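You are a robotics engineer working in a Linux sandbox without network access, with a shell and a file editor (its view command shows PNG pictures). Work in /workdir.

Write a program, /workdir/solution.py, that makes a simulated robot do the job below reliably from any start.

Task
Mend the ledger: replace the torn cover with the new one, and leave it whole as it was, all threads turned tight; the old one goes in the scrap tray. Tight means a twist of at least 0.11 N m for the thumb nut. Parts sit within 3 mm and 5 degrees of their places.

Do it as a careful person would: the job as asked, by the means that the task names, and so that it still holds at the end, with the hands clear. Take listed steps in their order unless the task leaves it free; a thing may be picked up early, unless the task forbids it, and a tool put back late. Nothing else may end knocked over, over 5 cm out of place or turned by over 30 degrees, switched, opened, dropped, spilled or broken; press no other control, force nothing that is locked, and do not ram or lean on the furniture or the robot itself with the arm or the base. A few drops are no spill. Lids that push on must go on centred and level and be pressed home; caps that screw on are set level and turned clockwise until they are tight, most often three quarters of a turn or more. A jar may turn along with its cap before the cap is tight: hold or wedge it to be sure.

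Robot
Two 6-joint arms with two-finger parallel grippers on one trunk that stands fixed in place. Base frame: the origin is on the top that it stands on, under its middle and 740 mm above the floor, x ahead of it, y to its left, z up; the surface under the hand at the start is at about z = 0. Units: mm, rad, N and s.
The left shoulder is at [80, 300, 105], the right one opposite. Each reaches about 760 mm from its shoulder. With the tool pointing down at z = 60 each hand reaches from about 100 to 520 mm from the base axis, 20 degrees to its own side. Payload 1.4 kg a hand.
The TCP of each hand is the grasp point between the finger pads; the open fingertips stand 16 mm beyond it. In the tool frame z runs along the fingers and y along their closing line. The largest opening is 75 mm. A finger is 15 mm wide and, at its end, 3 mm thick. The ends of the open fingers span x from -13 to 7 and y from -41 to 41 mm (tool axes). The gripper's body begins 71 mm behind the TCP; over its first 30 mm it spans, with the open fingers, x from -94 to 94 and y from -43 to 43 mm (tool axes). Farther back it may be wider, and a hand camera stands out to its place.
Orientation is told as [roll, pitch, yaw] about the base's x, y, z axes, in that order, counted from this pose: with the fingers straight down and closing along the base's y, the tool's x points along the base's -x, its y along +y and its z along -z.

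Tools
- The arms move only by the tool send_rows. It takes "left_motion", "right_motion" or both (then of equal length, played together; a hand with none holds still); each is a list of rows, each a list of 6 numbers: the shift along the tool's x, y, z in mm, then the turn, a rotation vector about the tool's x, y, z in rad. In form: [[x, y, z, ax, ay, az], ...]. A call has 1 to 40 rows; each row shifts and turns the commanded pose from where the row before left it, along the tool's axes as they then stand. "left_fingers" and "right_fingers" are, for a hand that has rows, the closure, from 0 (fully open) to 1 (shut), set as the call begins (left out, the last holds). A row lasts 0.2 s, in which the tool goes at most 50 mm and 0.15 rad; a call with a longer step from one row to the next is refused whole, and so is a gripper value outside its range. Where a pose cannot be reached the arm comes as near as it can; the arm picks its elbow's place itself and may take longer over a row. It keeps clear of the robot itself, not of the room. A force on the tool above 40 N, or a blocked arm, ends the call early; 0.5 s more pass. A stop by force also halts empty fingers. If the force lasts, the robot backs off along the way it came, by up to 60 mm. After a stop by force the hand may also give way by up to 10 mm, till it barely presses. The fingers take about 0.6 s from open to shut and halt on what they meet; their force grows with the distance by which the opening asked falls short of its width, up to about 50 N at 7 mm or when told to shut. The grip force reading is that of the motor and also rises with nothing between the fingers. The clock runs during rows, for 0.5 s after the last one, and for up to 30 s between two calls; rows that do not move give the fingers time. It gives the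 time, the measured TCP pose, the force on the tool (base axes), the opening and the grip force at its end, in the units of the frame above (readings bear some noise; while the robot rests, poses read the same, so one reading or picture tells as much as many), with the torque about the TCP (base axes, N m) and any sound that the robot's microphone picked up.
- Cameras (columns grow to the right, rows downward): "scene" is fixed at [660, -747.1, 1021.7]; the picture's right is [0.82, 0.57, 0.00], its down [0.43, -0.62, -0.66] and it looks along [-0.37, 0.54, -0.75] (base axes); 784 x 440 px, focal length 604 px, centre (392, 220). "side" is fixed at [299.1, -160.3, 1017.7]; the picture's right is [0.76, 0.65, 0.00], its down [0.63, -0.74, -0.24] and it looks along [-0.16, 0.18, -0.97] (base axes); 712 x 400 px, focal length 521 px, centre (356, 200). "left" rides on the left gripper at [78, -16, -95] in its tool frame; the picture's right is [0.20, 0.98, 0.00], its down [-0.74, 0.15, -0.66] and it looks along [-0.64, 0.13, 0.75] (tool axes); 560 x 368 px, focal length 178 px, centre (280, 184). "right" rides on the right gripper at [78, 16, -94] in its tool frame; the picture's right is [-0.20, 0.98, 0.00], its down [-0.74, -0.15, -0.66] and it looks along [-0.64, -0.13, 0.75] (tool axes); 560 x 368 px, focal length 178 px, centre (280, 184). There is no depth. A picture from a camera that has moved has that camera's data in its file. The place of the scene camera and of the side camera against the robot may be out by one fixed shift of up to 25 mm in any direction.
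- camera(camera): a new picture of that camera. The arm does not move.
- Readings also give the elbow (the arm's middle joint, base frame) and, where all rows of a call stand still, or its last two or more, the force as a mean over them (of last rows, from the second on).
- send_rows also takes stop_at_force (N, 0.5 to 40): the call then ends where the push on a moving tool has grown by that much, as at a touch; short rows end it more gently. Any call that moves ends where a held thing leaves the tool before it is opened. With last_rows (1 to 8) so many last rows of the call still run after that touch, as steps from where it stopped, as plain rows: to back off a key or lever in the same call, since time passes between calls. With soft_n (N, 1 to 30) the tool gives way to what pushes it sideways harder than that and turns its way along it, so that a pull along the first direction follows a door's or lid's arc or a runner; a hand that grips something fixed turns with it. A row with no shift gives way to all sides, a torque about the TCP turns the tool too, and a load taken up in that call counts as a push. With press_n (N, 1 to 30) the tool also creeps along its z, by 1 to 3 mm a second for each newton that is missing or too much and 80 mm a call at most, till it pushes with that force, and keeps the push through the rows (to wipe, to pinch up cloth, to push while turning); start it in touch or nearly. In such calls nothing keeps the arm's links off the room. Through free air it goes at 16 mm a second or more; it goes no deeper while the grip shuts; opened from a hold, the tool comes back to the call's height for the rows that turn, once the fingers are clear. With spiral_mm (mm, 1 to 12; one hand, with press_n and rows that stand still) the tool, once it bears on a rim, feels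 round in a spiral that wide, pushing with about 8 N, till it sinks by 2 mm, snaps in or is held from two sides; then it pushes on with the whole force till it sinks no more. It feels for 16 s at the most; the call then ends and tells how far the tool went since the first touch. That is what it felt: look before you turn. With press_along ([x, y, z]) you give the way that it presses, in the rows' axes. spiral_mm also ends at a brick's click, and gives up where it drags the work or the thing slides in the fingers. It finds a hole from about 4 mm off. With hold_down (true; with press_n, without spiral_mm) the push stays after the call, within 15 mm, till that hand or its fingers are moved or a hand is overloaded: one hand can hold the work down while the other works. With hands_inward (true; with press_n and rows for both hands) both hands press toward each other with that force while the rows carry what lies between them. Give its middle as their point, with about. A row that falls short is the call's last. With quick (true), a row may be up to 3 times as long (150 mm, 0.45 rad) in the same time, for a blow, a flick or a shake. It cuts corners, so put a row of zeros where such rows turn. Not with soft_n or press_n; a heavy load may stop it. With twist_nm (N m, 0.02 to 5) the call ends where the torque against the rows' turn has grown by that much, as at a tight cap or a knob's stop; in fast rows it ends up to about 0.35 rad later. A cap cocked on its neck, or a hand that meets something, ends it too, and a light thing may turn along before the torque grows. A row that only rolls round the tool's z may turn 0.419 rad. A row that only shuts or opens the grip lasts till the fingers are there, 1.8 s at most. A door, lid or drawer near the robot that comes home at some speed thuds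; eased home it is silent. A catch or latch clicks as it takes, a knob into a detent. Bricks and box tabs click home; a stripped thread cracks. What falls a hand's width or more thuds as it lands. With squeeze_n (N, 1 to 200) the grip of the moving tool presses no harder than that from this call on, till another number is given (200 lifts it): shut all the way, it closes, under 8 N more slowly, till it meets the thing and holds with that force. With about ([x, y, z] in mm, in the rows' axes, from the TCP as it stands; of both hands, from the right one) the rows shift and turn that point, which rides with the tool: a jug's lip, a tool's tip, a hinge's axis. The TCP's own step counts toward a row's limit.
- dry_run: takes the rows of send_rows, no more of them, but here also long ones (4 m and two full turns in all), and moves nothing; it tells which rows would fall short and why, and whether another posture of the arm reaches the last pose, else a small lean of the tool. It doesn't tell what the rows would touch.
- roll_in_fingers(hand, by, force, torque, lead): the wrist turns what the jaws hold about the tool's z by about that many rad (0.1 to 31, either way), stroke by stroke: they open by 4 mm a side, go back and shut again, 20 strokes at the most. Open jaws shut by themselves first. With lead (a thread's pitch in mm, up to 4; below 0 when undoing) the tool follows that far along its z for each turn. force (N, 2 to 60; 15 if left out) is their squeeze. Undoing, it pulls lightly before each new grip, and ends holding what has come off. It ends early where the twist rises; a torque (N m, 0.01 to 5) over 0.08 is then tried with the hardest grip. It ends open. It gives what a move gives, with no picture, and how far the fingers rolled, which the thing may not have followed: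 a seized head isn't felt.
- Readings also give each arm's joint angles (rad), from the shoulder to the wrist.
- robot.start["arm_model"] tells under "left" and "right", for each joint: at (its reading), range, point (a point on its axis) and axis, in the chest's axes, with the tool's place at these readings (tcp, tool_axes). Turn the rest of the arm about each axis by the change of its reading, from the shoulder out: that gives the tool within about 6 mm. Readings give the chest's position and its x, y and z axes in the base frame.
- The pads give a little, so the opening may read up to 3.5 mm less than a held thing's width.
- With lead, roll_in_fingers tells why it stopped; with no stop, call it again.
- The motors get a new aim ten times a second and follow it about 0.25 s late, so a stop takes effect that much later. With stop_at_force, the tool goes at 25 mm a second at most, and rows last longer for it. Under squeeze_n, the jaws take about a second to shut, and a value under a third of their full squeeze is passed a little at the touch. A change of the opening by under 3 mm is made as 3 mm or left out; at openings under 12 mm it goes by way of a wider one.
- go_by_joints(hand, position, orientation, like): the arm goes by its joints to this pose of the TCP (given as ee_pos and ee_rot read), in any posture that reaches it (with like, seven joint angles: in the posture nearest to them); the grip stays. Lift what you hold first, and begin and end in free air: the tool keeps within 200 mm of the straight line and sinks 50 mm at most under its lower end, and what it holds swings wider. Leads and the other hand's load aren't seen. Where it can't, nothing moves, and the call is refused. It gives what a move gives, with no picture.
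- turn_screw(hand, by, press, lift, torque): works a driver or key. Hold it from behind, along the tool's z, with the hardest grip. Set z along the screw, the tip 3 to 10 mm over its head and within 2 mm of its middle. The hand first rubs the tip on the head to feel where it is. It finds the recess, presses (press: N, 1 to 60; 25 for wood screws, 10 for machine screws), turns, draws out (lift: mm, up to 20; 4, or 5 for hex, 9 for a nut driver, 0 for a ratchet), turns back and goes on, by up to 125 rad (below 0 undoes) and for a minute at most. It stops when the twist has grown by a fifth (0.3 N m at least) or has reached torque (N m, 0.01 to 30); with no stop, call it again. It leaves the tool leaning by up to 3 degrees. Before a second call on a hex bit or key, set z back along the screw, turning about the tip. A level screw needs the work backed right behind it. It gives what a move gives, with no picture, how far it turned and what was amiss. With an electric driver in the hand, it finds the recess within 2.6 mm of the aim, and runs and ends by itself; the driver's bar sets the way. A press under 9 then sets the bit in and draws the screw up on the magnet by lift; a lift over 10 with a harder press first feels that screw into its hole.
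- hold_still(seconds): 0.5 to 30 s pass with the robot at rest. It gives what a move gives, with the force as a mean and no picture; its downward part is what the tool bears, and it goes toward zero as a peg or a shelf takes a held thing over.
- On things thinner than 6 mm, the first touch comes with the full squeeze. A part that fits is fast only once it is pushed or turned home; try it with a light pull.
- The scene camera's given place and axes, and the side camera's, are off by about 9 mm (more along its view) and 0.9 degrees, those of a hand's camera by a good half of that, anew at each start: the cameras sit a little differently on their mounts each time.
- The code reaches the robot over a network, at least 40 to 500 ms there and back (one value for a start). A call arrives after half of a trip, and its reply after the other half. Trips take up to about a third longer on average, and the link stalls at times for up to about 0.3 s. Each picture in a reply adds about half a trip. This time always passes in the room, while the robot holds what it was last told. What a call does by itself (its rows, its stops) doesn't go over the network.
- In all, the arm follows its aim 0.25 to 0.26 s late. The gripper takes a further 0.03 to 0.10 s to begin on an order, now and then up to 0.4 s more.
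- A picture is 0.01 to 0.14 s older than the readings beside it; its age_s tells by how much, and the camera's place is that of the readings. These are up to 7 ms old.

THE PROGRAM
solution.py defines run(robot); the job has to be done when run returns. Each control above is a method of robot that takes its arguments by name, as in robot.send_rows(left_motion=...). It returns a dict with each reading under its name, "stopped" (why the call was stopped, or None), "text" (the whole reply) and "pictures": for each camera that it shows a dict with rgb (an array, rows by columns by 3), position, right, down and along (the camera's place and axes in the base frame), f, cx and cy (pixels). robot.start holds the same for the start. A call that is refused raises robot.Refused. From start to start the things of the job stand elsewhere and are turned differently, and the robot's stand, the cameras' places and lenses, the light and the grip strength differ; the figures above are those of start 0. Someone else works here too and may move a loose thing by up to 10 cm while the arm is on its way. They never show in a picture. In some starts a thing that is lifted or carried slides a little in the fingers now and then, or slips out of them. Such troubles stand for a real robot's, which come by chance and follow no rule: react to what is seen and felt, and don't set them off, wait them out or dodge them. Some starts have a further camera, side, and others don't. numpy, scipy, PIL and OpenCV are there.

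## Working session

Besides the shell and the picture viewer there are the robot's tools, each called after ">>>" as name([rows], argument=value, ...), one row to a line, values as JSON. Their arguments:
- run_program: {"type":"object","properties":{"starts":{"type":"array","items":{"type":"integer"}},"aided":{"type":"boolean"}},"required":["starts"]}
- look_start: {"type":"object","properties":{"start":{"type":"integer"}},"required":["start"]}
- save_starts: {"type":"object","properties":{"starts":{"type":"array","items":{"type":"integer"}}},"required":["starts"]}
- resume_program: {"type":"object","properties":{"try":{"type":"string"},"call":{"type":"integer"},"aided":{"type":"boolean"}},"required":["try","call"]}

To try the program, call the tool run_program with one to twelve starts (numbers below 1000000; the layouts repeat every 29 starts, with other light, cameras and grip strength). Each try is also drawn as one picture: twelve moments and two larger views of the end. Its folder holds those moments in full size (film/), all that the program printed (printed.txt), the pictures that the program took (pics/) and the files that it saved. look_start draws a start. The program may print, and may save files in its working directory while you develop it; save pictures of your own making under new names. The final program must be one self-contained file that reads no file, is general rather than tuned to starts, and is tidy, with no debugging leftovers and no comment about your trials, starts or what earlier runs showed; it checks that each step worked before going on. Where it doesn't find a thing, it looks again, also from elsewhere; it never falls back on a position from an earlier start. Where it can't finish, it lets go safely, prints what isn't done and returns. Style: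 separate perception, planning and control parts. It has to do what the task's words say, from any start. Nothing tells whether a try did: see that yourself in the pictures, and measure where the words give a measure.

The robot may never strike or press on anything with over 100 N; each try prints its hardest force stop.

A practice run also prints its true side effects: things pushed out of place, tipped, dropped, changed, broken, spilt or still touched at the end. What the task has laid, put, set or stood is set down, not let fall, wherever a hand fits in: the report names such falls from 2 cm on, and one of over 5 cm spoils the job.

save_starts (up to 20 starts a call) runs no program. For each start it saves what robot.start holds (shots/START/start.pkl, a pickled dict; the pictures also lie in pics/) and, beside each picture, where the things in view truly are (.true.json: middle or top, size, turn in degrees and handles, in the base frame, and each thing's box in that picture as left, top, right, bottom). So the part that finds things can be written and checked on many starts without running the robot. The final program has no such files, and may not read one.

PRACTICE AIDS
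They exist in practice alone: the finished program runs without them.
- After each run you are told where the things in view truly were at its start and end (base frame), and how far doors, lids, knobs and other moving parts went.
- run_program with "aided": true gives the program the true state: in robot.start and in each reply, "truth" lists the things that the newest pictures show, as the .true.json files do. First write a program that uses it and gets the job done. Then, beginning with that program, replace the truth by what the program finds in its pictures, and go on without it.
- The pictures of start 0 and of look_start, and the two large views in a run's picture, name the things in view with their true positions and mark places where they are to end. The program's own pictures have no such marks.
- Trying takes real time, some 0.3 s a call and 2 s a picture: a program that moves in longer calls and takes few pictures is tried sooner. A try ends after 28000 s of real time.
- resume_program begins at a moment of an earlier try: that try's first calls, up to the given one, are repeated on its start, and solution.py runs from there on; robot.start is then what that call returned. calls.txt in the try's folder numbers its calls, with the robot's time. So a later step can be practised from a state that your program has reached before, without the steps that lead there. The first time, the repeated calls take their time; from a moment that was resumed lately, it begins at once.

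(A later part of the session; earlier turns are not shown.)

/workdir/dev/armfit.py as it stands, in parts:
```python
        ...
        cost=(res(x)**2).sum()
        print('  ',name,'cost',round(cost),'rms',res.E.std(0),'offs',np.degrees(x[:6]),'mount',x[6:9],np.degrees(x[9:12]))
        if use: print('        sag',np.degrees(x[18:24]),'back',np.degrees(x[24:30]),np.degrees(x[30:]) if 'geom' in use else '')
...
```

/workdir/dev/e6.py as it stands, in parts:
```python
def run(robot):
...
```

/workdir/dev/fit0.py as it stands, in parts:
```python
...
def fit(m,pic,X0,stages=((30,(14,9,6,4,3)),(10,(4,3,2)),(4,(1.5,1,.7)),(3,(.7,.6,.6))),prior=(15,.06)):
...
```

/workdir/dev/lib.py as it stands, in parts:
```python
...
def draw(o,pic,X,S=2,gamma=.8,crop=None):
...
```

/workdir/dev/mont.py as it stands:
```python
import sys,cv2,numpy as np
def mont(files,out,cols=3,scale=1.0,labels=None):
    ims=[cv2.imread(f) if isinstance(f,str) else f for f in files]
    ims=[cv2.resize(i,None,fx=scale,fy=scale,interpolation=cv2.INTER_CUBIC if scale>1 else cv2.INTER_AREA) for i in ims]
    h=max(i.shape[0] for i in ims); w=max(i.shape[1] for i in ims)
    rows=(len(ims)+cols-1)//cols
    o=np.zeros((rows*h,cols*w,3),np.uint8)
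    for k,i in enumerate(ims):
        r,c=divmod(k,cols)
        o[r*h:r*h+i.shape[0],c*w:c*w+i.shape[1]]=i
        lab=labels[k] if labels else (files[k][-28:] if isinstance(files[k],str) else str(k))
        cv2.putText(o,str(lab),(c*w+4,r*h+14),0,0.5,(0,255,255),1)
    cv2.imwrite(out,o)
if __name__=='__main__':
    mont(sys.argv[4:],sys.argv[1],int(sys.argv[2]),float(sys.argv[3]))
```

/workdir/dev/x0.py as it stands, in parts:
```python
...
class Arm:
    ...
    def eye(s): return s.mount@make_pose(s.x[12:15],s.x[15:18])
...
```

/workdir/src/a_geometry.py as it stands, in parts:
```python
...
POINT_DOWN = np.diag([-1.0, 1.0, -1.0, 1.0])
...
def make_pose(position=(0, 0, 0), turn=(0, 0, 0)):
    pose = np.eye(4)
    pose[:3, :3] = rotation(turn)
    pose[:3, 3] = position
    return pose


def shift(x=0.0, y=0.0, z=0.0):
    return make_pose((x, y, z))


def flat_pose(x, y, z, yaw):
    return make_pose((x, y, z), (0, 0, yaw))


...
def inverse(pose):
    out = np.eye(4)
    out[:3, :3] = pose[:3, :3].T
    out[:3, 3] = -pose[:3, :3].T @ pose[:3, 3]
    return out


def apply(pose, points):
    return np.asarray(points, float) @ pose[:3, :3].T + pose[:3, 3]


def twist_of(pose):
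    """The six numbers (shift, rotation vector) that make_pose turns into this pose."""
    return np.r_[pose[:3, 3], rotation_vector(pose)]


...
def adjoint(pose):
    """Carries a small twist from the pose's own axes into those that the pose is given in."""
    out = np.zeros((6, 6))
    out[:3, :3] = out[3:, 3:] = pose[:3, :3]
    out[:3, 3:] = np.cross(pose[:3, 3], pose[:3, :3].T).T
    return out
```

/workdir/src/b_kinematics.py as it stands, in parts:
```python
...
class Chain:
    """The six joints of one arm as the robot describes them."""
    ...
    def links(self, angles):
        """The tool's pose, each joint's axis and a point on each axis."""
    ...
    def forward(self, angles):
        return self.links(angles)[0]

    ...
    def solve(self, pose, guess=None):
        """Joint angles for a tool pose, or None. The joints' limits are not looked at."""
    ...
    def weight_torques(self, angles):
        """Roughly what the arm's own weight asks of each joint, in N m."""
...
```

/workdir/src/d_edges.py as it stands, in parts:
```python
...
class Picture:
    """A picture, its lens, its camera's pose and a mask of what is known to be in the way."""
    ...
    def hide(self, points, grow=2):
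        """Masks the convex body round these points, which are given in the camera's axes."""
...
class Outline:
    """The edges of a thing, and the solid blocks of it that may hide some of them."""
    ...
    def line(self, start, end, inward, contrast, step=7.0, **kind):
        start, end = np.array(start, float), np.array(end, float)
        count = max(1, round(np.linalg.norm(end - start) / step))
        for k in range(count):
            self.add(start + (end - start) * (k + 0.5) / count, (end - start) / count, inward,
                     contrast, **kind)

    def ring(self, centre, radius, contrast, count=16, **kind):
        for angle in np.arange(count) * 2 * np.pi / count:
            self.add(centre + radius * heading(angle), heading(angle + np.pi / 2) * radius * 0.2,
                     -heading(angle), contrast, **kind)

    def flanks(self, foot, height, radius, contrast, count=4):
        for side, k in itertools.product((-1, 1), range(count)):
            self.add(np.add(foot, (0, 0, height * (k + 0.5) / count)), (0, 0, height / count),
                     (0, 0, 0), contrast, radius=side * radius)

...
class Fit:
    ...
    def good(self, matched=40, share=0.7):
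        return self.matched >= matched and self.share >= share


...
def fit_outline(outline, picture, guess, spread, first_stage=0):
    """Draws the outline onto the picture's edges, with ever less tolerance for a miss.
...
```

```bash
cd /workdir; cat > src/c_things.py <<'E'


# =====================================================================================
# What the things look like. Each has its origin under its middle. A cover and the ledger
# have x toward the spine.
# =====================================================================================

BOOK_HALF = np.array([82.5, 112.5])     # the ledger's and the covers'
BOARD_HEIGHT = 3.0
BAR_EDGE, BAR_HEIGHT = 56.0, 12.0       # the stiff bar along a cover's spine
BAR_MIDDLE = (BAR_EDGE + BOOK_HALF[0]) / 2
POSTS = np.array([[69.3, 70.0, 0.0], [69.3, -70.0, 0.0]])
PAGES_HEIGHT, POST_HEIGHT = 27.0, 46.0
NUT_RADIUS, NUT_HEIGHT = 12.0, 13.0
THREAD_PITCH = 1.0
TRAY_HALF, TRAY_HEIGHT, TRAY_FLOOR = np.array([102.5, 132.5]), 28.0, 4.0
FINGER_REACH = 16.0                     # from the TCP to the fingertips
FULL_OPENING = 75.0

GREEN, BLUE, SLATE = np.array([[85, 110, 80], [60, 85, 140], [70, 75, 105]], float)
BROWN, UMBER, BRASS = np.array([[125, 85, 58], [105, 72, 60], [215, 170, 80]], float)
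PAPER, GREY, RED = np.array([[215, 205, 180], [150, 148, 145], [190, 110, 100]], float)


def box_corners(low, high):
    return np.array(list(itertools.product(*zip(low, high))), float)


def cover_outline(torn, nuts=(), holes=()):
    """A cover; nuts and holes tell at which of the two posts it shows the one or the other."""
    face, bar = (BROWN, UMBER) if torn else (BLUE, SLATE)
    (x, y), z, top = BOOK_HALF, BOARD_HEIGHT, BAR_HEIGHT
    outline = Outline()
    fore, back, side = -74.0, 47.5, 103.2
    border = dict(contrast=BRASS - face, ridge=True)
    outline.line((fore, -18 if torn else 3 - side, z), (fore, side - 3, z), (1, 0, 0), **border)
    outline.line((back, 3 - side, z), (back, side - 3, z), (-1, 0, 0), **border)
    outline.line((fore + 3, side, z), (back - 3, side, z), (0, -1, 0), **border)
    outline.line((-6 if torn else fore + 3, -side, z), (back - 3, -side, z), (0, 1, 0), **border)
    for way, label_end in ((1, -55.25), (-1, 28.75)):
        outline.line((-53, 9.4 * way, z), (27, 9.4 * way, z), (0, -way, 0), PAPER - face)
        outline.line((label_end, -7, z), (label_end, 7, z), (way, 0, 0), PAPER - face, step=4)
        far_side = dict(inward=(0, -way, 0), facing=(0, -way, 0))
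        outline.line((2 - x, y * way, z), (BAR_EDGE - 2, y * way, z), contrast=face - GREEN, **far_side)
        outline.line((BAR_EDGE + 3, y * way, top), (x - 3, y * way, top), contrast=bar - GREEN,
                     **far_side)
    outline.line((-x, 2 - y, z), (-x, y - 2, z), (1, 0, 0), face - GREEN, facing=(1, 0, 0))
    outline.line((x, 2 - y, top), (x, y - 2, top), (-1, 0, 0), bar - GREEN, facing=(-1, 0, 0))
    outline.line((BAR_EDGE, 2 - y, top), (BAR_EDGE, y - 2, top), (1, 0, 0), bar, facing=(-1, 0, 0))
    outline.blocks.append(((BAR_EDGE, -y, 0), (x, y, top)))
    for post in nuts:
        outline.ring(POSTS[post] + (0, 0, top + NUT_HEIGHT - 0.8), NUT_RADIUS, BRASS - bar)
        outline.blocks.append((POSTS[post] + (-11, -11, top), POSTS[post] + (11, 11, top + 12)))
    for post in holes:
        outline.ring(POSTS[post] + (0, 0, top), 3.6, -bar, count=10)
    return outline


def ledger_outline(g=(-80.5, 80.5, 110.5, -55.0, 45.0, 27.0, 2.8)):
    """The ledger without its front cover: the top page, its two margin lines and the posts."""
    fore, back, side, first_rule, second_rule, z, radius = g
    outline = Outline()
    for way, x in ((1, fore), (-1, back)):
        outline.line((x, -108, z), (x, 108, z), (way, 0, 0), PAPER - GREEN)
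        outline.line((-78, side * way, z), (78, side * way, z), (0, -way, 0), PAPER - GREEN)
    for x in (first_rule, second_rule):
        outline.line((x, -95, z), (x, 75, z), (1, 0, 0), RED - PAPER, step=10, ridge=True)
    for post in POSTS:
        outline.flanks(post + (0, 0, z + 2), 15, radius, BRASS * 0.8 - PAPER, count=5)
    return outline


def nut_outline(g=(12.1, 12.2, 11.8)):
    radius, z, flank = g
    outline = Outline()
    outline.ring((0, 0, z), radius, BRASS - GREEN, count=24)
    outline.flanks((0, 0, 3), 8, flank, BRASS * 0.6 - GREEN * 0.8, count=2)
    return outline


def tray_outline(g=(102.5, 132.5, 28.0)):
    x, y, z = g
    outline = Outline()
    for way in (1, -1):
        outline.line((x * way, -120, z), (x * way, 120, z), (-way, 0, 0), GREY - GREEN, step=10)
        outline.line((-90, y * way, z), (90, y * way, z), (0, -way, 0), GREY - GREEN, step=10)
    return outline


def fingers_outline(side):
    """The open fingers as the hand's own camera sees them, in the tool's axes."""
    z = np.array([11.55, 3.55, -4.45, -12.45, -24.45, -38.45])
    front = np.array([5.9, 6.1, 6.4, 6.9, 8.0, 8.7])
    nearer = ([-12.1, -19.15, -23.45, -27.6, -33.9, -41.5], [41.15, 42.45, 43.7, 44.75, 48.6, 53.85])
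    farther = ([-10.7, -17.75, -23.55, -29.15, -37.7, -47.8], [40.95, 42.2, 43.3, 44.2, 47.75, 52.75])
    dark = dict(contrast=(-1, -1, -1), facing=(1, 0, -1))
    outline = Outline()
    for way, (rear, outer) in zip((-1, 1) if side == "left" else (1, -1), (nearer, farther)):
        inner_edge = np.c_[rear, np.full(6, 38.5 * way), z]
        outer_edge = np.c_[front, np.multiply(outer, way), z]
        for edge, inward in ((inner_edge, (1, way, 0)), (outer_edge, (-1, -way, 0))):
            for start, end in zip(edge, edge[1:]):
                outline.line(start, end, inward, step=np.linalg.norm(end - start) / 3, **dark)
        outline.add((6.85, 39.3 * way, 13.55), (0, 1.5, 0), (0, 0, -1), **dark)
    return outline


def hand_bodies(opening):
    """Convex bodies that cover the fingers and the gripper, in the tool's axes."""
    sections = (((8, 16), (-13, 16), 3.5), ((8, -12), (-31, -12), 7.5), ((11, -40), (-50, -40), 18),
                ((15, -68), (-66, -68), 33))
    bodies = [box_corners((-94, -47, -120), (24, 47, -62))]
    for way, pair in itertools.product((1, -1), zip(sections, sections[1:])):
        bodies.append(np.array([(x, way * (opening / 2 + y), z) for front, rear, thick in pair
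                                for (x, z), y in ((front, 0), (front, thick), (rear, 0))]))
    return bodies
E
cat > src/f_calibration.py <<'E'


# =====================================================================================
# Perception, third part: learning from the pictures where the hands truly are
# =====================================================================================

class Calibration:
    """Fits both arms' joint offsets, sag and camera mounts to all sightings so far.

    A sighting is of the hand's own fingers or of a landmark: a thing that lies flat at a known
    height and has not moved since it was first seen.
    """

    SAG = np.radians([0.0, 0.1, 0.25, 0.85, 0.85, 0.0])     # a joint's usual give per N m
    SPREAD = np.r_[[0.035] * 6, np.radians([1e-3, 0.15, 0.15, 0.3, 0.3, 1e-3]),
                   (2.8, 2.8, 6.0), [0.005] * 3]
    PLAY = 0.0015                                           # what no fit explains, a joint

    def __init__(self, start, chains):
        self.chains = chains
        self.values = {side: np.zeros(18) for side in chains}
        self.mounts = {}
        for side in chains:
            mount = inverse(read_pose(start, side)) @ Picture(start["pictures"][side]).pose
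            mount[:3, 3] = (77.8, -16.15 if side == "left" else 16.15, -94.9)
            self.mounts[side] = mount
        self.landmarks, self.sightings = [], []
        self.covariance = {side: np.diag(self.SPREAD ** 2) for side in chains}

    def bend(self, side, angles):
        """True less read joint angles."""
        values = self.values[side]
        return values[:6] + (self.SAG + values[6:12]) * self.chains[side].weight_torques(angles)

    def tool(self, side, angles):
        return self.chains[side].forward(angles + self.bend(side, angles))

    def mount(self, side):
        values = self.values[side]
        return self.mounts[side] @ make_pose(values[12:15], values[15:18])

    def slopes(self, side, angles, pose):
        """How a thing seen at this pose shifts, in its own axes, with each of an arm's values."""
        chain = self.chains[side]
        tool, axes, points = chain.links(angles + self.bend(side, angles))
        joints = adjoint(inverse(pose)) @ np.r_[np.cross(points, axes).T, axes.T]
        camera = adjoint(inverse(pose) @ tool @ self.mount(side))
        return np.c_[joints, joints * chain.weight_torques(angles), camera]

    def doubt(self, side, angles, pose):
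        """How far a thing seen at this pose may truly be off, as a twist in its axes."""
        slopes = self.slopes(side, angles, pose)
        variance = np.diag(slopes @ self.covariance[side] @ slopes.T)
        return np.sqrt(variance + (slopes[:, :6] ** 2).sum(1) * self.PLAY ** 2)

    def new_landmark(self, pose):
        self.landmarks.append(pose.copy())
        return len(self.landmarks) - 1

    def add(self, side, angles, fit, landmark=None):
        noise = 0.3 * np.linalg.inv(fit.weight + np.diag([1e-3] * 3 + [50.0] * 3))
        noise += np.diag([0.15 ** 2] * 3 + [0.001 ** 2] * 3)
        if landmark is not None:
            joints = self.slopes(side, angles, self.landmarks[landmark])[:, :6]
            noise += joints @ joints.T * self.PLAY ** 2
        whiten = np.linalg.inv(np.linalg.cholesky(noise))
        self.sightings.append((side, angles, fit.free_pose, whiten, landmark))
        for _ in range(4 if len(self.sightings) < 16 else 2):
            self.improve()

    def improve(self):
        """One Gauss-Newton step, in which sightings that disagree with the rest count less."""
        columns = {side: slice(18 * k, 18 * k + 18) for k, side in enumerate(self.chains)}
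        size = 36 + 3 * len(self.landmarks)
        weight, pull = np.eye(size) * 1e-6, np.zeros(size)
        for side, own in columns.items():
            weight[own, own] = np.diag(self.SPREAD ** -2)
            pull[own] = -self.values[side] / self.SPREAD ** 2
        misses, slopes = zip(*(self.linearise(sighting, columns, size) for sighting in self.sightings))
        misses, slopes = np.array(misses), np.array(slopes)
        trust = np.ones(len(misses))
        for _ in range(4):
            total = weight + np.einsum("k,kij,kil->jl", trust, slopes, slopes, optimize=True)
            step = np.linalg.solve(total, pull - np.einsum("k,kij,ki->j", trust, slopes, misses))
            trust = 1 / (1 + ((misses + slopes @ step) ** 2).sum(1) / 25)
        covariance = np.linalg.inv(total)
        for side, own in columns.items():
            self.values[side] += step[own]
            self.covariance[side] = covariance[own, own]
        for k, (x, y, yaw) in enumerate(step[36:].reshape(-1, 3)):
            self.landmarks[k] = self.landmarks[k] @ flat_pose(x, y, 0, yaw)

    def linearise(self, sighting, columns, size):
        side, angles, seen, whiten, landmark = sighting
        slopes = np.zeros((6, size))
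        if landmark is None:
            miss = twist_of(self.mount(side) @ seen)
            slopes[:, columns[side]][:, 12:] = adjoint(self.mount(side))
        else:
            pose = self.landmarks[landmark]
            miss = twist_of(inverse(pose) @ self.tool(side, angles) @ self.mount(side) @ seen)
            slopes[:, columns[side]] = self.slopes(side, angles, pose)
            slopes[[0, 1, 5], 36 + 3 * landmark + np.arange(3)] = -1
        return whiten @ miss, whiten @ slopes
E
cat >> src/b_kinematics.py <<'E'


def read_pose(reply, side):
    turn = Rotation.from_euler("xyz", reply[side + "_ee_rot"]).as_rotvec()
    return make_pose(reply[side + "_ee_pos"], turn) @ POINT_DOWN
E
cat >> dev/lib.py <<'E'
def true_pose(t): return flat_pose(t['centre'][0],t['centre'][1],t['foot_top_z'][0],np.radians(t['yaw']))
def load(run): return pickle.load(open(glob.glob(f'/workdir/runs/{run}*/log.pkl')[0],'rb'))
def angles_of(chain,r,h): return chain.solve(read_pose(r,h),np.array(r[h+'_joint angles'])[Chain.JOINTS])
def start_cal(st):
    ch={h:Chain(st,h) for h in('left','right')};cal=Calibration(st,ch)
    for h in ch:
        f=fit_outline(fingers_outline(h),Picture(st['pictures'][h]),inverse(cal.mount(h)),[4.5,2.7,4.5]+[.005]*3);cal.add(h,None,f)
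    return ch,cal
def hand_pic(cal,d,last,h):
    p=Picture(d);q=angles_of(cal.chains[h],last,h);p.pose=cal.tool(h,q)@cal.mount(h)
    for b in hand_bodies(last[h+'_gripper_width']): p.hide(apply(inverse(cal.mount(h)),b))
    return p,q
E
cat > dev/t1.py <<'E'
from lib import *
for run in('008_start4','005_start4','005_start1','005_start12'):
    L=load(run);st=L[0][2];ch,cal=start_cal(st);m0={h:cal.values[h][12:].copy() for h in ch};marks={};ims=[];E={h:[] for h in ch};n=0;t0=time.time()
    for i,(name,k,r) in enumerate(L):
        if 'left_ee_pos' in r: last=r
        if run[:3]=='008' and i>31: break
        if name!='camera': continue
        h=k['camera'];p,q=hand_pic(cal,r['pictures'][h],last,h);n+=1
        what='new cover' if 26<n<=40 else 'torn cover';O=true_pose([t for t in r['truth'] if t['name']==what][0]);o=cover_outline(what[0]=='t',*(((0,1),()) if what[0]=='t' else ((),(0,1))))
        key=(what,tuple(O[:2,3]))
        if key in marks: O=cal.landmarks[marks[key]]
        d=cal.doubt(h,q,O);sp=d*2+np.r_[4,4,0,0,0,.02]
        fs=[fit_outline(o,p,inverse(p.pose)@O@shift(x,y),sp) for x,y in([(0,0)] if d[2]<2 and key in marks else itertools.product((0,-15,15),repeat=2))];f=max(fs,key=lambda f:f.matched*f.share)
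        if f.good():
            if key not in marks: marks[key]=cal.new_landmark(O)
            E[h].append(np.r_[twist_of(inverse(O)@p.pose@f.free_pose)*[1,1,1,57,57,57],d[2],f.share]);cal.add(h,q,f,marks[key])
        else: print('bad',i,f.share,f.matched)
        if len(ims)<4 and n%9==1: ims.append(draw(o,p,f.pose,1.4))
    for h in ch:
        if E[h]: print(run,h,'offs',np.degrees(cal.values[h][:6]),'mount',cal.values[h][12:15],'moved',(cal.values[h][12:]-m0[h])*[1,1,1,57,57,57],'late rms',np.sqrt((np.array(E[h][5:])**2).mean(0)))
    print('  landmarks less truth',[(cal.landmarks[v][:2,3]-k[1]).round(1) for k,v in marks.items()],'%.1fs'%(time.time()-t0))
    if run[:3]=='008':
        print(np.array(E['left']));print('touch z',[cal.tool('left',angles_of(ch['left'],L[i][2],'left'))[2,3].round(1) for i in range(22,28)])
mont(ims,'/workdir/view/m.png',2)
E
cd dev; python3 t1.py
```

```text
008_start4 left offs [ 0.   -0.43  0.2   1.47  1.7  -2.18] mount [ 3.   -0.48 -6.19] moved [-0.11 -0.14  0.12 -0.1   0.02 -0.  ] late rms [0.93 1.02 0.83 0.31 0.09 0.16 0.87 0.88]
  landmarks less truth [array([-9.8,  7. ])] 0.9s
[[-3.01 11.87 -4.91  0.92  1.55  2.44 17.84  0.92]
 [-0.13  2.91  0.04  0.36  0.1  -0.11  2.67  0.88]
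 [ 0.83 -1.43 -0.31  0.33 -0.1   0.34  1.07  0.82]
 [-0.69  1.4  -0.86  0.63 -0.58 -0.07  0.96  0.87]
 [ 0.01  0.19 -0.17  0.29  0.09 -0.06  0.73  0.84]
 [ 0.03 -0.91 -0.08  0.2  -0.09  0.02  0.75  0.88]
 [-0.06 -1.06  1.43 -0.5   0.06 -0.    0.72  0.85]
 [ 1.06 -1.46 -0.32  0.21  0.13  0.33  0.71  0.84]
 [-1.54 -0.28  0.77  0.23  0.06 -0.03  1.19  0.93]]
touch z [np.float64(58.3), np.float64(56.9), np.float64(54.1), np.float64(53.7), np.float64(53.6), np.float64(53.5)]
005_start4 left offs [-0.97  0.06  0.07  1.4   1.73 -1.75] mount [ 3.28 -0.32 -6.09] moved [ 0.18  0.01  0.22 -0.   -0.09 -0.03] late rms [0.76 0.76 0.47 0.15 0.29 0.15 0.7  0.89]
005_start4 right offs [ 1.45 -0.02 -1.95 -0.9   0.24  0.42] mount [ 2.75 -0.34 -1.72] moved [ 0.6   0.13  0.14  0.04 -0.23 -0.01] late rms [1.36 2.6  0.44 0.21 0.23 0.22 0.73 0.92]
  landmarks less truth [array([-3.6,  9.2]), array([4.9, 6.4])] 4.2s
005_start1 left offs [-3.14 -0.88  0.75  4.22 -1.17  1.56] mount [-2.14  4.5  10.11] moved [-1.04  0.22  0.24  0.07  0.36  0.  ] late rms [0.69 0.75 0.52 0.17 0.26 0.13 0.7  0.93]
005_start1 right offs [ 2.43 -1.26 -0.44 -0.9   1.35  1.95] mount [ 5.2   1.99 -2.68] moved [ 1.04  0.23  0.39  0.06 -0.36 -0.  ] late rms [2.4  5.31 1.44 0.51 0.25 0.23 0.62 0.97]
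  landmarks less truth [array([-9.3,  6.9]), array([-0.1,  8.2])] 4.0s
bad 130 0.6688311688311688 103
bad 133 0.5988023952095808 100
005_start12 left offs [-3.07  0.97 -0.78  2.28 -0.33 -0.75] mount [-1.48  0.11  8.32] moved [-0.36 -0.25  0.11 -0.17  0.11 -0.01] late rms [1.16 0.71 0.72 0.23 0.3  0.18 0.68 0.92]
005_start12 right offs [ 2.82 -0.51 -1.13 -4.35  0.95 -2.56] mount [-2.8  -2.94  8.11] moved [-0.22  0.5   0.61  0.08  0.11  0.13] late rms [3.6  5.51 0.51 0.32 0.18 0.22 0.69 0.97]
  landmarks less truth [array([3.6, 9.3]), array([16.5,  8.6])] 3.8s
```

```bash
cd /workdir/dev; sed -i "s/^    if run\[:3\]=='008':$/    if run=='005_start12': print(np.array(E['right'])[12:20]);print([(np.degrees(yaw_of(cal.landmarks[v])).round(1),k) for k,v in marks.items()],[(t['name'],t['yaw']) for t in r['truth'] if 'cover' in t['name']],ch['left'].foot,ch['right'].foot,ch['right'].axes[0])\n    if 0:/; s/for run in('008_start4','005_start4','005_start1','005_start12')/for run in('005_start12',)/" t1.py; python3 t1.py
```

```text
bad 130 0.6688311688311688 103
bad 133 0.5988023952095808 100
005_start12 left offs [-3.07  0.97 -0.78  2.28 -0.33 -0.75] mount [-1.48  0.11  8.32] moved [-0.36 -0.25  0.11 -0.17  0.11 -0.01] late rms [1.16 0.71 0.72 0.23 0.3  0.18 0.68 0.92]
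005_start12 right offs [ 2.82 -0.51 -1.13 -4.35  0.95 -2.56] mount [-2.8  -2.94  8.11] moved [-0.22  0.5   0.61  0.08  0.11  0.13] late rms [3.6  5.51 0.51 0.32 0.18 0.22 0.69 0.97]
  landmarks less truth [array([3.6, 9.3]), array([16.5,  8.6])] 4.0s
[[ -1.43  -0.    -0.33   0.12  -0.3    0.19   0.53   1.  ]
 [ -1.22   0.22  -0.24   0.01  -0.01  -0.12   0.57   1.  ]
 [ 15.44 -23.68   0.82   0.55  -0.06   0.38   0.99   0.95]
 [ -0.22   2.03   1.06   0.65   0.27  -0.19   0.81   0.97]
 [  0.28  -0.03   0.29   0.38   0.12  -0.27   0.86   0.91]
 [  0.18   0.45  -0.07   0.33   0.37  -0.11   0.85   0.96]
 [  0.13   1.81   0.33   0.07   0.26   0.01   0.73   0.92]
 [ -0.77   2.     0.36   0.65   0.22   0.32   0.72   0.94]]
[(np.float64(58.8), ('torn cover', (np.float64(257.0), np.float64(14.0)))), (np.float64(77.1), ('new cover', (np.float64(282.0), np.float64(-265.0))))] [('new cover', 74.0), ('torn cover', 56.0)] [ 60.1 299.8   0. ] [  60.1 -300.2    0. ] [0. 0. 1.]
```

```bash
cd /workdir; python3 dev/armfit.py 2>&1 | grep -E "mount|offs\+sag " | grep -v back | cut -c1-200; python3 - <<'E'
import pickle,numpy as np
for s in(4,1,12):
    st=pickle.load(open(f'/workdir/shots/{s}/start.pkl','rb'));print(st['chest position'],st['chest axes'],st['arm_model']['right']['point'][0],st['arm_model']['right']['axis'])
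E
```

```text
005_start4 left 26 mount [ 77.8  -16.15 -94.9   -0.6   -0.49   1.3 ] sd [0.29 0.55 0.52 0.06 0.05 0.05]
   offs+sag cost 1679 rms [0.64 0.67 0.49 0.3  0.29 0.19] offs [-0.69 -0.27  0.7   1.63  1.7  -2.05] mount [ 2.88 -1.14 -5.05] [0.2  0.21 0.16]
005_start4 right 26 mount [ 77.8   16.15 -94.9   -0.52  -0.63   1.69] sd [0.56 0.41 0.3  0.06 0.05 0.05]
   offs+sag cost 758 rms [0.69 0.71 0.38 0.25 0.29 0.19] offs [ 0.16 -1.05 -1.1  -0.81  0.21  0.67] mount [ 1.85 -0.39 -1.95] [0.55 0.23 0.15]
005_start1 left 24 mount [ 77.8  -16.15 -94.9   -0.6   -0.49   1.3 ] sd [0.27 0.39 0.34 0.04 0.05 0.05]
   offs+sag cost 1150 rms [0.65 0.63 0.5  0.21 0.18 0.13] offs [-3.99  0.55 -0.1   4.68 -1.19  1.87] mount [-1.63  4.5  10.08] [-0.23  0.13  0.08]
005_start1 right 26 mount [ 77.8   16.15 -94.9   -0.52  -0.63   1.69] sd [0.49 0.45 0.44 0.06 0.05 0.04]
   offs+sag cost 1665 rms [0.67 0.82 1.13 0.4  0.26 0.17] offs [ 0.2  -1.65 -0.74 -0.59  1.24  2.53] mount [ 4.61  1.59 -1.82] [-0.17 -0.17 -0.23]
005_start12 left 26 mount [ 77.8  -16.15 -94.9   -0.6   -0.49   1.3 ] sd [0.31 0.47 0.48 0.06 0.06 0.07]
   offs+sag cost 1691 rms [0.86 0.94 0.8  0.29 0.29 0.18] offs [-1.52  1.13 -0.31  2.41 -0.45 -0.64] mount [-1.19 -0.01  8.96] [-0.18  0.32  0.33]
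005_start12 right 26 mount [ 77.8   16.15 -94.9   -0.52  -0.63   1.69] sd [0.65 0.43 0.34 0.09 0.05 0.05]
   offs+sag cost 2367 rms [0.44 0.7  0.45 0.24 0.24 0.18] offs [ 2.36 -1.75  0.76 -4.14  1.01 -2.07] mount [-3.23 -3.28  8.58] [-0.37  0.28  0.3 ]
[0.1, -0.0, 104.9] [[1.0, 0.0, 0.0], [0.0, 1.0, 0.0], [0.0, 0.0, 1.0]] [60.0, -300.0, -40.9] [[0.0, 0.0, 1.0], [-0.0078, 1.0, 0.0], [0.0, 0.0, 0.0], [-0.0078, 1.0, 0.0], [-0.0078, 1.0, 0.0], [-0.9996, -0.0078, 0.0286], [-0.0287, 0.005, -0.9996]]
[-0.0, -0.0, 104.8] [[1.0, 0.0, 0.0], [0.0, 1.0, 0.0], [0.0, 0.0, 1.0]] [60.0, -300.0, -40.9] [[0.0, 0.0, 1.0], [-0.0071, 1.0, 0.0], [0.0, 0.0, 0.0], [-0.0071, 1.0, 0.0], [-0.0071, 1.0, 0.0], [-0.9997, -0.0071, 0.0237], [-0.0238, 0.0042, -0.9997]]
[0.1, -0.2, 105.1] [[1.0, 0.0, 0.0], [0.0, 1.0, 0.0], [0.0, 0.0, 1.0]] [60.0, -300.0, -40.9] [[0.0, 0.0, 1.0], [-0.0065, 1.0, 0.0], [0.0, 0.0, 0.0], [-0.0065, 1.0, 0.0], [-0.0065, 1.0, 0.0], [-0.9998, -0.0065, 0.0199], [-0.0199, 0.004, -0.9998]]
```

```bash
cd /workdir/dev; cat > t2.py <<'E'
from lib import *
OBS={}
for run in('005_start4','005_start1','005_start12'):
    L=load(run);st=L[0][2];ch,cal=start_cal(st);marks={};n=0;cmd={h:read_pose(st,h) for h in ch};lash={h:np.zeros(6) for h in ch};qp={h:angles_of(ch[h],st,h) for h in ch}
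    for i,(name,k,r) in enumerate(L):
        if 'left_ee_pos' in r: last=r
        for h in ch:
            for row in k.get(h+'_motion',[]):
                cmd[h]=cmd[h]@make_pose(row[:3],row[3:]);q=ch[h].solve(cmd[h],qp[h]);lash[h]=np.clip(lash[h]+(q-qp[h])/.008,-1,1);qp[h]=q
        if name!='camera': continue
        h=k['camera'];p,q=hand_pic(cal,r['pictures'][h],last,h);n+=1
        what='new cover' if 26<n<=40 else 'torn cover';Ot=O=true_pose([t for t in r['truth'] if t['name']==what][0]);o=cover_outline(what[0]=='t',*(((0,1),()) if what[0]=='t' else ((),(0,1))))
        key=(what,h,tuple(O[:2,3]))
        if key in marks: O=cal.landmarks[marks[key]]
        d=cal.doubt(h,q,O);sp=d*2+np.r_[4,4,0,0,0,.02]
        fs=[fit_outline(o,p,inverse(p.pose)@O@shift(x,y),sp) for x,y in([(0,0)] if d[2]<2 and key in marks else itertools.product((0,-15,15),repeat=2))];f=max(fs,key=lambda f:f.matched*f.share)
        if f.good():
            if key not in marks: marks[key]=cal.new_landmark(O)
            cal.add(h,q,f,marks[key]);OBS.setdefault((run,h),dict(ch=ch[h].__dict__,M=cal.mounts[h],fing=cal.sightings[h=='right'],obs=[]))['obs'].append(dict(q=q,X=f.free_pose,W=cal.sightings[-1][3],O=Ot,key=key,lash=lash[h].copy(),err=qp[h]-q))
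pickle.dump(OBS,open('obs.pkl','wb'))
E
python3 t2.py; cat > t3.py <<'E'
from lib import *
OBS=pickle.load(open('obs.pkl','rb'))
for use in(['base'],['lash'],['lash','gain'],['lash','geo']):
  print(use)
  for (run,h),d in OBS.items():
    ch=Chain.__new__(Chain);ch.__dict__.update(d['ch']);keys=sorted({o['key'] for o in d['obs']});P0=ch.points.copy();A0=ch.axes.copy()
    for o in d['obs']: o['tau']=ch.weight_torques(o['q'])
    qm=np.mean([o['q'] for o in d['obs']],0)
    sig=np.r_[Calibration.SPREAD,[.003 if 'lash' in use else 1e-6]*6,[.02 if 'gain' in use else 1e-6]*6,[2 if 'geo' in use else 1e-3]*6,[.005 if 'geo' in use else 1e-6]*2,[50,50,.2]*len(keys)];sig[0]=1e-5
    def res(u):
        x=u*sig;M=d['M']@make_pose(x[12:15],x[15:18]);out=[d['fing'][3]@twist_of(M@d['fing'][2])]
        ch.points=P0.copy();ch.points[1:4,[0,2]]+=x[30:36].reshape(3,2)
        for o in d['obs']:
            k=38+3*keys.index(o['key']);O=o['O']@flat_pose(x[k],x[k+1],0,x[k+2])
            q=o['q']+x[:6]+(Calibration.SAG+x[6:12])*o['tau']-x[18:24]*o['lash']+x[24:30]*(o['q']-qm)
            out.append(o['W']@twist_of(inverse(O)@make_pose(turn=(x[36],x[37],0))@ch.forward(q)@M@o['X']))
        return np.r_[np.concatenate(out),u]
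    s=least_squares(res,np.zeros(len(sig)),loss='soft_l1',f_scale=2,max_nfev=8);x=s.x*sig;txt=''
    for i,k in enumerate(keys):
        Ot=[o for o in d['obs'] if o['key']==k][0]['O'];O=Ot@flat_pose(*x[38+3*i:40+3*i],0,x[40+3*i]);txt+=' %s foot err %s'%(k[0][:3],(apply(Ot@inverse(O),ch.foot)-ch.foot)[:2].round(1))
    print(' ',run[4:],h,round(2*s.cost),txt,'lash',np.degrees(x[18:24]) if 'lash' in use else '',100*x[24:30] if 'gain' in use else x[30:38] if 'geo' in use else '')
E
python3 t3.py
```

```text
['base']
  start4 left 2015  tor foot err [19.8 12.5] lash  
  start4 right 1000  new foot err [-1.7  7.7] tor foot err [-8.3  5.5] lash  
  start1 left 526  tor foot err [18.5 -1.1] lash  
  start1 right 399  new foot err [-1.1 -0.2] tor foot err [ 1.  -3.6] lash  
  start12 left 284  tor foot err [10.  -0.2] lash  
  start12 right 4888  new foot err [ -0.4 -13.9] tor foot err [4.6 1.7] lash  
['lash']
  start4 left 2013  tor foot err [19.8 12.5] lash [ 0.  0.  0.  0. -0. -0.] 
  start4 right 1000  new foot err [-1.7  7.7] tor foot err [-8.3  5.5] lash [ 0. -0.  0. -0.  0.  0.] 
  start1 left 525  tor foot err [18.5 -1.1] lash [-0.01  0.01 -0.01  0.02  0.02  0.04] 
  start1 right 381  new foot err [-2.   0.1] tor foot err [ 0.4 -4.3] lash [ 0.12  0.04 -0.02  0.05  0.05  0.06] 
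  start12 left 245  tor foot err [9.  0.5] lash [ 0.15  0.04 -0.01  0.    0.06  0.03] 
  start12 right 4885  new foot err [ -0.4 -13.9] tor foot err [4.6 1.7] lash [-0.   -0.   -0.    0.01 -0.    0.  ] 
['lash', 'gain']
  start4 left 1978  tor foot err [19.8 12.4] lash [ 0.  0.  0.  0. -0. -0.] [-0.03 -0.02  0.    0.01  0.01  0.21]
  start4 right 1000  new foot err [-1.7  7.7] tor foot err [-8.3  5.5] lash [ 0. -0.  0. -0.  0.  0.] [-0.01 -0.   -0.01  0.01  0.   -0.01]
  start1 left 821  tor foot err [22.6  0.6] lash [-0.01  0.01 -0.01  0.02  0.03 -0.  ] [ 0.23 -0.   -0.05 -0.03 -0.14  0.2 ]
  start1 right 362  new foot err [-2.   0.2] tor foot err [ 0.1 -3.8] lash [ 0.13  0.03 -0.03  0.05  0.11 -0.  ] [ 0.71 -0.09 -0.32 -0.27  1.78 -0.33]
  start12 left 200  tor foot err [9.6 0. ] lash [ 0.16  0.05 -0.01  0.01  0.02  0.06] [ 0.35  0.03 -0.54  0.06 -0.54  0.11]
  start12 right 4877  new foot err [ -0.4 -13.9] tor foot err [4.5 1.7] lash [-0.   -0.   -0.    0.01 -0.   -0.  ] [ 0.07  0.04  0.03 -0.01 -0.01 -0.05]
['lash', 'geo']
  start4 left 1986  tor foot err [20.  12.5] lash [ 0.  0.  0.  0. -0. -0.] [ 0.01 -0.    0.01  0.   -0.   -0.    0.   -0.  ]
  start4 right 997  new foot err [-1.7  7.7] tor foot err [-8.3  5.5] lash [ 0. -0.  0. -0.  0.  0.] [-0.02  0.01  0.02 -0.01 -0.    0.    0.   -0.  ]
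  start1 left 527  tor foot err [18.6 -0.8] lash [-0.01  0.01 -0.01  0.02  0.02  0.04] [-0.07  0.02  0.13 -0.05  0.    0.02  0.   -0.  ]
  start1 right 183  new foot err [-0.3 -1.3] tor foot err [ 2.7 -5.2] lash [ 0.14 -0.03 -0.01  0.05  0.02  0.05] [ 1.01 -1.22  0.28  0.07 -0.8   0.32 -0.   -0.02]
  start12 left 204  tor foot err [10.8  1.1] lash [0.14 0.05 0.   0.01 0.05 0.03] [ 0.5  -0.48 -0.03 -0.69 -0.77  0.08  0.   -0.01]
  start12 right 4830  new foot err [ -0.6 -13.9] tor foot err [4.6 1.8] lash [-0.   -0.   -0.    0.01 -0.    0.  ] [ 0.12 -0.03 -0.16  0.03  0.03 -0.    0.   -0.  ]
```

```bash
cd /workdir/dev; python3 - <<'E'
s=open('t3.py').read()
s=s.replace("s=least_squares(res,np.zeros(len(sig)),loss='soft_l1',f_scale=2,max_nfev=8);x=s.x*sig;txt=''","""u=np.zeros(len(sig))
    for it in range(5):
        r=res(u);J=np.array([(res(u+1e-4*e)-r)/1e-4 if sg>1e-5 and sg!=1e-3 else np.r_[np.zeros(len(r)-len(u)),e] for e,sg in zip(np.eye(len(u)),sig)]).T;w=1/(1+(r/4)**2) if it>1 else np.ones(len(r));u-=np.linalg.solve((J.T*w)@J,J.T@(w*r))
    x=u*sig;txt='';cost=(res(u)**2).sum()""").replace("round(2*s.cost)","round(cost)").replace("for use in(['base'],['lash'],['lash','gain'],['lash','geo']):","for use in(['base'],['lash'],['lash','geo']):")
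open('t3.py','w').write(s)
E
python3 t3.py
```

```text
['base']
  start4 left 159  tor foot err [12.3 -3.5] lash  
  start4 right 177  new foot err [-5.5  1.7] tor foot err [-8.6  0.7] lash  
  start1 left 200  tor foot err [22.3  0.9] lash  
  start1 right 522  new foot err [-1.8 -0. ] tor foot err [ 0.4 -4.1] lash  
  start12 left 315  tor foot err [10. -0.] lash  
  start12 right 281  new foot err [-18.6   4.4] tor foot err [-19.    0.8] lash  
['lash']
  start4 left 114  tor foot err [11.1 -2.8] lash [ 0.14  0.01 -0.02  0.01  0.04  0.02] 
  start4 right 119  new foot err [-6.   1.4] tor foot err [-8.5  0.1] lash [ 0.13  0.02 -0.02  0.    0.05  0.05] 
  start1 left 163  tor foot err [21.5  2. ] lash [ 0.11  0.05 -0.01  0.04  0.04  0.01] 
  start1 right 457  new foot err [-2.2  0.1] tor foot err [ 0.4 -4.5] lash [ 0.13  0.04 -0.03  0.04  0.04  0.05] 
  start12 left 261  tor foot err [9.2 0.6] lash [ 0.14  0.05  0.01 -0.    0.04  0.02] 
  start12 right 251  new foot err [-19.    4.7] tor foot err [-19.5   0.8] lash [ 0.11  0.02 -0.02  0.03  0.03  0.06] 
['lash', 'geo']
  start4 left 101  tor foot err [12.7 -1.9] lash [ 0.14  0.01 -0.02  0.01  0.05  0.02] [-0.44 -0.99 -0.77 -0.62 -0.53  1.52  0.   -0.01]
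  start4 right 74  new foot err [-3.5 -0.2] tor foot err [-5.6 -0.8] lash [ 0.14  0.   -0.02 -0.01  0.04  0.05] [ 0.24 -1.5   0.96 -0.15 -0.01  0.49 -0.   -0.01]
  start1 left 150  tor foot err [23.3  2.1] lash [ 0.11  0.03 -0.02  0.03  0.04  0.01] [-0.25 -1.18  0.26 -1.12 -0.1  -0.23 -0.   -0.01]
  start1 right 159  new foot err [ 0.3 -1.1] tor foot err [ 3.  -4.6] lash [ 0.14 -0.01 -0.01  0.04  0.01  0.05] [ 0.31 -1.12  0.54 -0.48 -0.56  1.75 -0.   -0.02]
  start12 left 210  tor foot err [12.2  1.8] lash [ 0.14  0.03 -0.    0.    0.04  0.02] [ 0.76 -2.64 -0.58 -2.48 -1.29  0.87  0.01 -0.01]
  start12 right 158  new foot err [-17.    4.5] tor foot err [-17.5   1.8] lash [ 0.1  -0.   -0.02  0.02  0.05  0.06] [ 0.23  0.85  1.59 -0.03  0.11  0.48  0.   -0.01]
```

```bash
cd /workdir/dev; python3 - <<'E'
s=open('t3.py').read()
s=s.replace("for use in(['base'],['lash'],['lash','geo']):","for use in(['lash','read'],['lash','err'],['lash','geo','errb']):")
s=s.replace("    qm=np.mean","""    pl=np.zeros(6);pq=None
    for o in d['obs']:
        if pq is not None: pl=np.clip(pl+(o['q']-pq)/.0023,-1,1)
        pq=o['q']
        if 'read' in use: o['lash']=pl.copy()
        if 'err' in use: o['lash']=np.tanh(o['err']/.002)
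        if 'errb' in use: o['lash']=np.tanh((o['err']-np.mean([p['err'] for p in d['obs']],0))/.002)
    qm=np.mean""")
open('t3b.py','w').write(s)
E
python3 t3b.py | cut -c1-130
```

```text
['lash', 'read']
  start4 left 128  tor foot err [11.7 -3. ] lash [0.11 0.01 0.02 0.02 0.04 0.02] 
  start4 right 117  new foot err [-5.9  1.6] tor foot err [-8.7  0.4] lash [ 0.13  0.02 -0.01  0.    0.06  0.07] 
  start1 left 179  tor foot err [21.9  1.5] lash [0.08 0.04 0.02 0.03 0.03 0.01] 
  start1 right 433  new foot err [-2.1  0.2] tor foot err [ 0.2 -4.4] lash [ 0.13  0.08 -0.03  0.04  0.06  0.07] 
  start12 left 273  tor foot err [9.5 0.4] lash [ 0.13  0.02  0.01 -0.01  0.06  0.03] 
  start12 right 255  new foot err [-18.9   4.6] tor foot err [-19.3   0.8] lash [ 0.1   0.03 -0.01  0.02  0.03  0.06] 
['lash', 'err']
  start4 left 134  tor foot err [11.8 -3.2] lash [ 0.12  0.01 -0.02  0.02  0.04  0.  ] 
  start4 right 140  new foot err [-5.5  1.9] tor foot err [-8.7  0.8] lash [ 0.12  0.03 -0.02  0.    0.06  0.09] 
  start1 left 185  tor foot err [22.   1.2] lash [ 0.1   0.03 -0.01  0.01  0.03  0.03] 
  start1 right 458  new foot err [-1.5 -0.3] tor foot err [ 0.8 -3.9] lash [ 0.1   0.   -0.03  0.01  0.17  0.12] 
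  start12 left 269  tor foot err [9.6 0.5] lash [ 0.14  0.04 -0.05 -0.03  0.09  0.02] 
  start12 right 257  new foot err [-18.8   4.1] tor foot err [-19.1   0.7] lash [ 0.09  0.03 -0.01  0.02 -0.09  0.06] 
['lash', 'geo', 'errb']
  start4 left 121  tor foot err [14.  -3.1] lash [ 0.11  0.01 -0.03  0.01  0.05  0.02] [-1.45 -0.56 -0.4  -0.96 -0.57  1.75  0.   
  start4 right 95  new foot err [-2.2  0.5] tor foot err [-5.4  0.7] lash [ 0.1   0.01 -0.01 -0.02  0.04  0.1 ] [-0.93 -1.3   1.3 
  start1 left 162  tor foot err [23.7  1.5] lash [0.11 0.02 0.01 0.01 0.03 0.02] [-0.93 -1.3   0.51 -0.9  -0.1  -0.04 -0.   -0.01]
  start1 right 181  new foot err [ 1.7 -1. ] tor foot err [ 3.6 -3.3] lash [ 0.12 -0.01 -0.01  0.    0.    0.11] [-0.39 -0.59  0.9
  start12 left 216  tor foot err [13.1  1. ] lash [ 0.13  0.02 -0.04 -0.02  0.08  0.03] [ 0.31 -2.18 -0.07 -2.72 -0.99  0.79  0.  
  start12 right 174  new foot err [-16.6   4.2] tor foot err [-17.    1.7] lash [ 0.09  0.   -0.01  0.01  0.04  0.05] [ 0.04  0.81
```

```bash
cd /workdir/dev; python3 - <<'E'
s=open('t3b.py').read()
s=s.replace("for use in(['lash','read'],['lash','err'],['lash','geo','errb']):","for use in(['lash','read','tilt'],):")
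s=s.replace("[.005 if 'geo' in use else 1e-6]*2","[.015]*2").replace("make_pose(turn=(x[36],x[37],0))@ch.forward(q)","make_pose(ch.foot,(x[36],x[37],0))@shift(*-ch.foot)@shift(z=x[30])@ch.forward(q)").replace("ch.points[1:4,[0,2]]+=x[30:36].reshape(3,2)","").replace("sig[0]=1e-5","sig[0]=1e-5;sig[30]=4")
s=s.replace("'lash',np.degrees(x[18:24]) if 'lash' in use else '',100*x[24:30] if 'gain' in use else x[30:38] if 'geo' in use else ''","'z %.1f'%x[30],'tilt',np.degrees(x[36:38]),'offs',np.degrees(x[1:6]),'sag',np.degrees(x[7:11]+Calibration.SAG[1:5])")
open('t3c.py','w').write(s)
E
python3 t3c.py | cut -c1-230
```

```text
['lash', 'read', 'tilt']
  start4 left 114  tor foot err [13.6 -2.1] z -1.1 tilt [ 0.16 -0.52] offs [-0.07  0.45  1.56  1.26 -2.1 ] sag [0.03 0.09 0.88 0.94]
  start4 right 76  new foot err [-4.  -0.3] tor foot err [-5.6 -0.5] z -0.5 tilt [-0.08 -0.52] offs [ 0.56 -1.46 -0.77 -0.01  0.35] sag [0.   0.2  0.59 0.92]
  start1 left 162  tor foot err [24.3  1.7] z -0.9 tilt [-0.05 -0.65] offs [ 0.32 -0.04  4.65 -1.72  1.68] sag [0.03 0.15 0.86 0.91]
  start1 right 153  new foot err [ 0.3 -1.1] tor foot err [ 3.  -4.4] z -1.5 tilt [-0.02 -0.98] offs [ 0.76 -0.84 -0.56  0.82  2.09] sag [-0.01  0.17  0.78  0.8 ]
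  start12 left 201  tor foot err [13.7  2. ] z -2.4 tilt [ 0.63 -0.91] offs [ 0.64 -0.65  2.78 -1.37 -0.98] sag [0.03 0.08 0.98 0.95]
  start12 right 160  new foot err [-17.6   4.2] tor foot err [-17.7   0.9] z -0.1 tilt [ 0.16 -0.55] offs [ 0.1  -0.84 -4.34  0.78 -2.65] sag [0.02 0.17 0.35 0.81]
```

```bash
cd /workdir; python3 - <<'E'
s=open('src/f_calibration.py').read()
s=s.replace('''    """Fits both arms' joint offsets, sag and camera mounts to all sightings so far.
''','''    """Fits each arm's joint offsets, sag, camera mount and footing to all sightings so far.
''')
s=s.replace('''                   (2.8, 2.8, 6.0), [0.005] * 3]
    PLAY = 0.0015                                           # what no fit explains, a joint
''','''                   (2.8, 2.8, 6.0), [0.005] * 3, (14.0, 4.0, 2.0), (0.005, 0.012, 1e-4)]
    COUNT = len(SPREAD)
    PLAY = 0.0012                                           # what no fit explains, a joint
''')
s=s.replace("np.zeros(18) for","np.zeros(self.COUNT) for")
s=s.replace('''    def tool(self, side, angles):
        return self.chains[side].forward(angles + self.bend(side, angles))
''','''    def footing(self, side):
        """From the arm's own frame to the true one."""
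        foot, values = self.chains[side].foot, self.values[side]
        return make_pose(foot + values[18:21], values[21:24]) @ make_pose(-foot)

    def tool(self, side, angles):
        return self.footing(side) @ self.chains[side].forward(angles + self.bend(side, angles))

    def angles(self, side, tool, guess=None):
        """The joint angles that are read when the tool truly has this pose, or None."""
        angles = self.chains[side].solve(inverse(self.footing(side)) @ tool, guess)
        return None if angles is None else angles - self.bend(side, angles)
''')
s=s.replace('''        joints = adjoint(inverse(pose)) @ np.r_[np.cross(points, axes).T, axes.T]
        camera = adjoint(inverse(pose) @ tool @ self.mount(side))
        return np.c_[joints, joints * chain.weight_torques(angles), camera]
''','''        to_thing = inverse(pose) @ self.footing(side)
        joints = adjoint(to_thing) @ np.r_[np.cross(points, axes).T, axes.T]
        return np.c_[joints, joints * chain.weight_torques(angles),
                     adjoint(to_thing @ tool @ self.mount(side)),
                     adjoint(to_thing @ make_pose(chain.foot))]
''')
s=s.replace('''        columns = {side: slice(18 * k, 18 * k + 18) for k, side in enumerate(self.chains)}
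        size = 36 + 3 * len(self.landmarks)
''','''        columns = {side: slice(self.COUNT * k, self.COUNT * (k + 1))
                   for k, side in enumerate(self.chains)}
        size = 2 * self.COUNT + 3 * len(self.landmarks)
''').replace("step[36:]","step[2 * self.COUNT:]").replace("36 + 3 * landmark","2 * self.COUNT + 3 * landmark").replace("[:, 12:] = adjoint","[:, 12:18] = adjoint")
open('src/f_calibration.py','w').write(s)
E
cat >> dev/lib.py <<'E'
BACKLASH=np.radians([.12,.03,0.001,0.001,.045,.05])
def walk(L):
    """Yields (index, hand, picture data, last reading, angles less slack, reply) for hand pictures."""
    ch={h:Chain(L[0][2],h) for h in('left','right')};sl={h:np.zeros(6) for h in ch};q={}
    for i,(name,k,r) in enumerate(L):
        if 'left_ee_pos' in r:
            last=r
            for h in ch:
                n=angles_of(ch[h],r,h);sl[h]=np.clip(sl[h]+n-q.get(h,n),-BACKLASH,BACKLASH);q[h]=n
        if name=='camera' and k['camera'] in ch: h=k['camera'];yield i,h,r['pictures'][h],last,q[h]-sl[h],r
def hand_pic(cal,d,last,h,q):
    p=Picture(d);p.pose=cal.tool(h,q)@cal.mount(h)
    for b in hand_bodies(last[h+'_gripper_width']): p.hide(apply(inverse(cal.mount(h)),b))
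    return p
E
cat > dev/t4.py <<'E'
from lib import *
from shape import tune
L=load('010');st=L[0][2];ch,cal=start_cal(st);mark=None;P={}
for i,h,d,last,q,r in walk(L):
    p=hand_pic(cal,d,last,h,q);P[i]=(p,q,r,last)
    if i>50: continue
    O=true_pose([t for t in r['truth'] if t['name']=='torn cover'][0]);o=cover_outline(True,(0,1))
    if mark is not None: O=cal.landmarks[mark]
    dd=cal.doubt(h,q,O);f=max([fit_outline(o,p,inverse(p.pose)@O@shift(x,y),dd*2+np.r_[4,4,0,0,0,.02]) for x,y in([(0,0)] if mark is not None else itertools.product((0,-15,15),repeat=2))],key=lambda f:f.matched*f.share)
    if mark is None: mark=cal.new_landmark(O)
    if f.good(): cal.add(h,q,f,mark)
O=cal.landmarks[mark];W=O@inverse(true_pose([t for t in r['truth'] if t['name']=='post-bound ledger'][0])@shift(z=27));print(O[:3,3],list(P))
for i in P: P[i][0].pose=cal.tool('left',P[i][1])@cal.mount('left')
pickle.dump(({i:(p.__dict__,r['truth']) for i,(p,q,r,l) in P.items()},O,W),open('p010.pkl','wb'))
ids=list(P)[-8:];Ol=O@shift(z=-27)
ims=[draw(ledger_outline(),P[i][0],inverse(P[i][0].pose)@Ol,2,1.5,(100,0,420,240)) for i in ids[2:6]]
T=W@true_pose([t for t in r['truth'] if t['name']=='scrap tray'][0])
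ims+=[draw(tray_outline(),P[i][0],inverse(P[i][0].pose)@T,640/560,1) for i in(list(P)[2],list(P)[7])] if 0 else []
mont(ims,'/workdir/view/m.png',2)
E
cd dev; python3 t4.py
```

```text
[290.59  26.19  27.  ] [2, 4, 6, 8, 10, 12, 14, 16, 18, 26, 33, 40, 47, 50, 55, 58, 66, 73, 80, 87, 90, 95, 98, 103, 110, 112, 115, 119, 121, 123, 125, 127, 129, 131, 133, 135]
```

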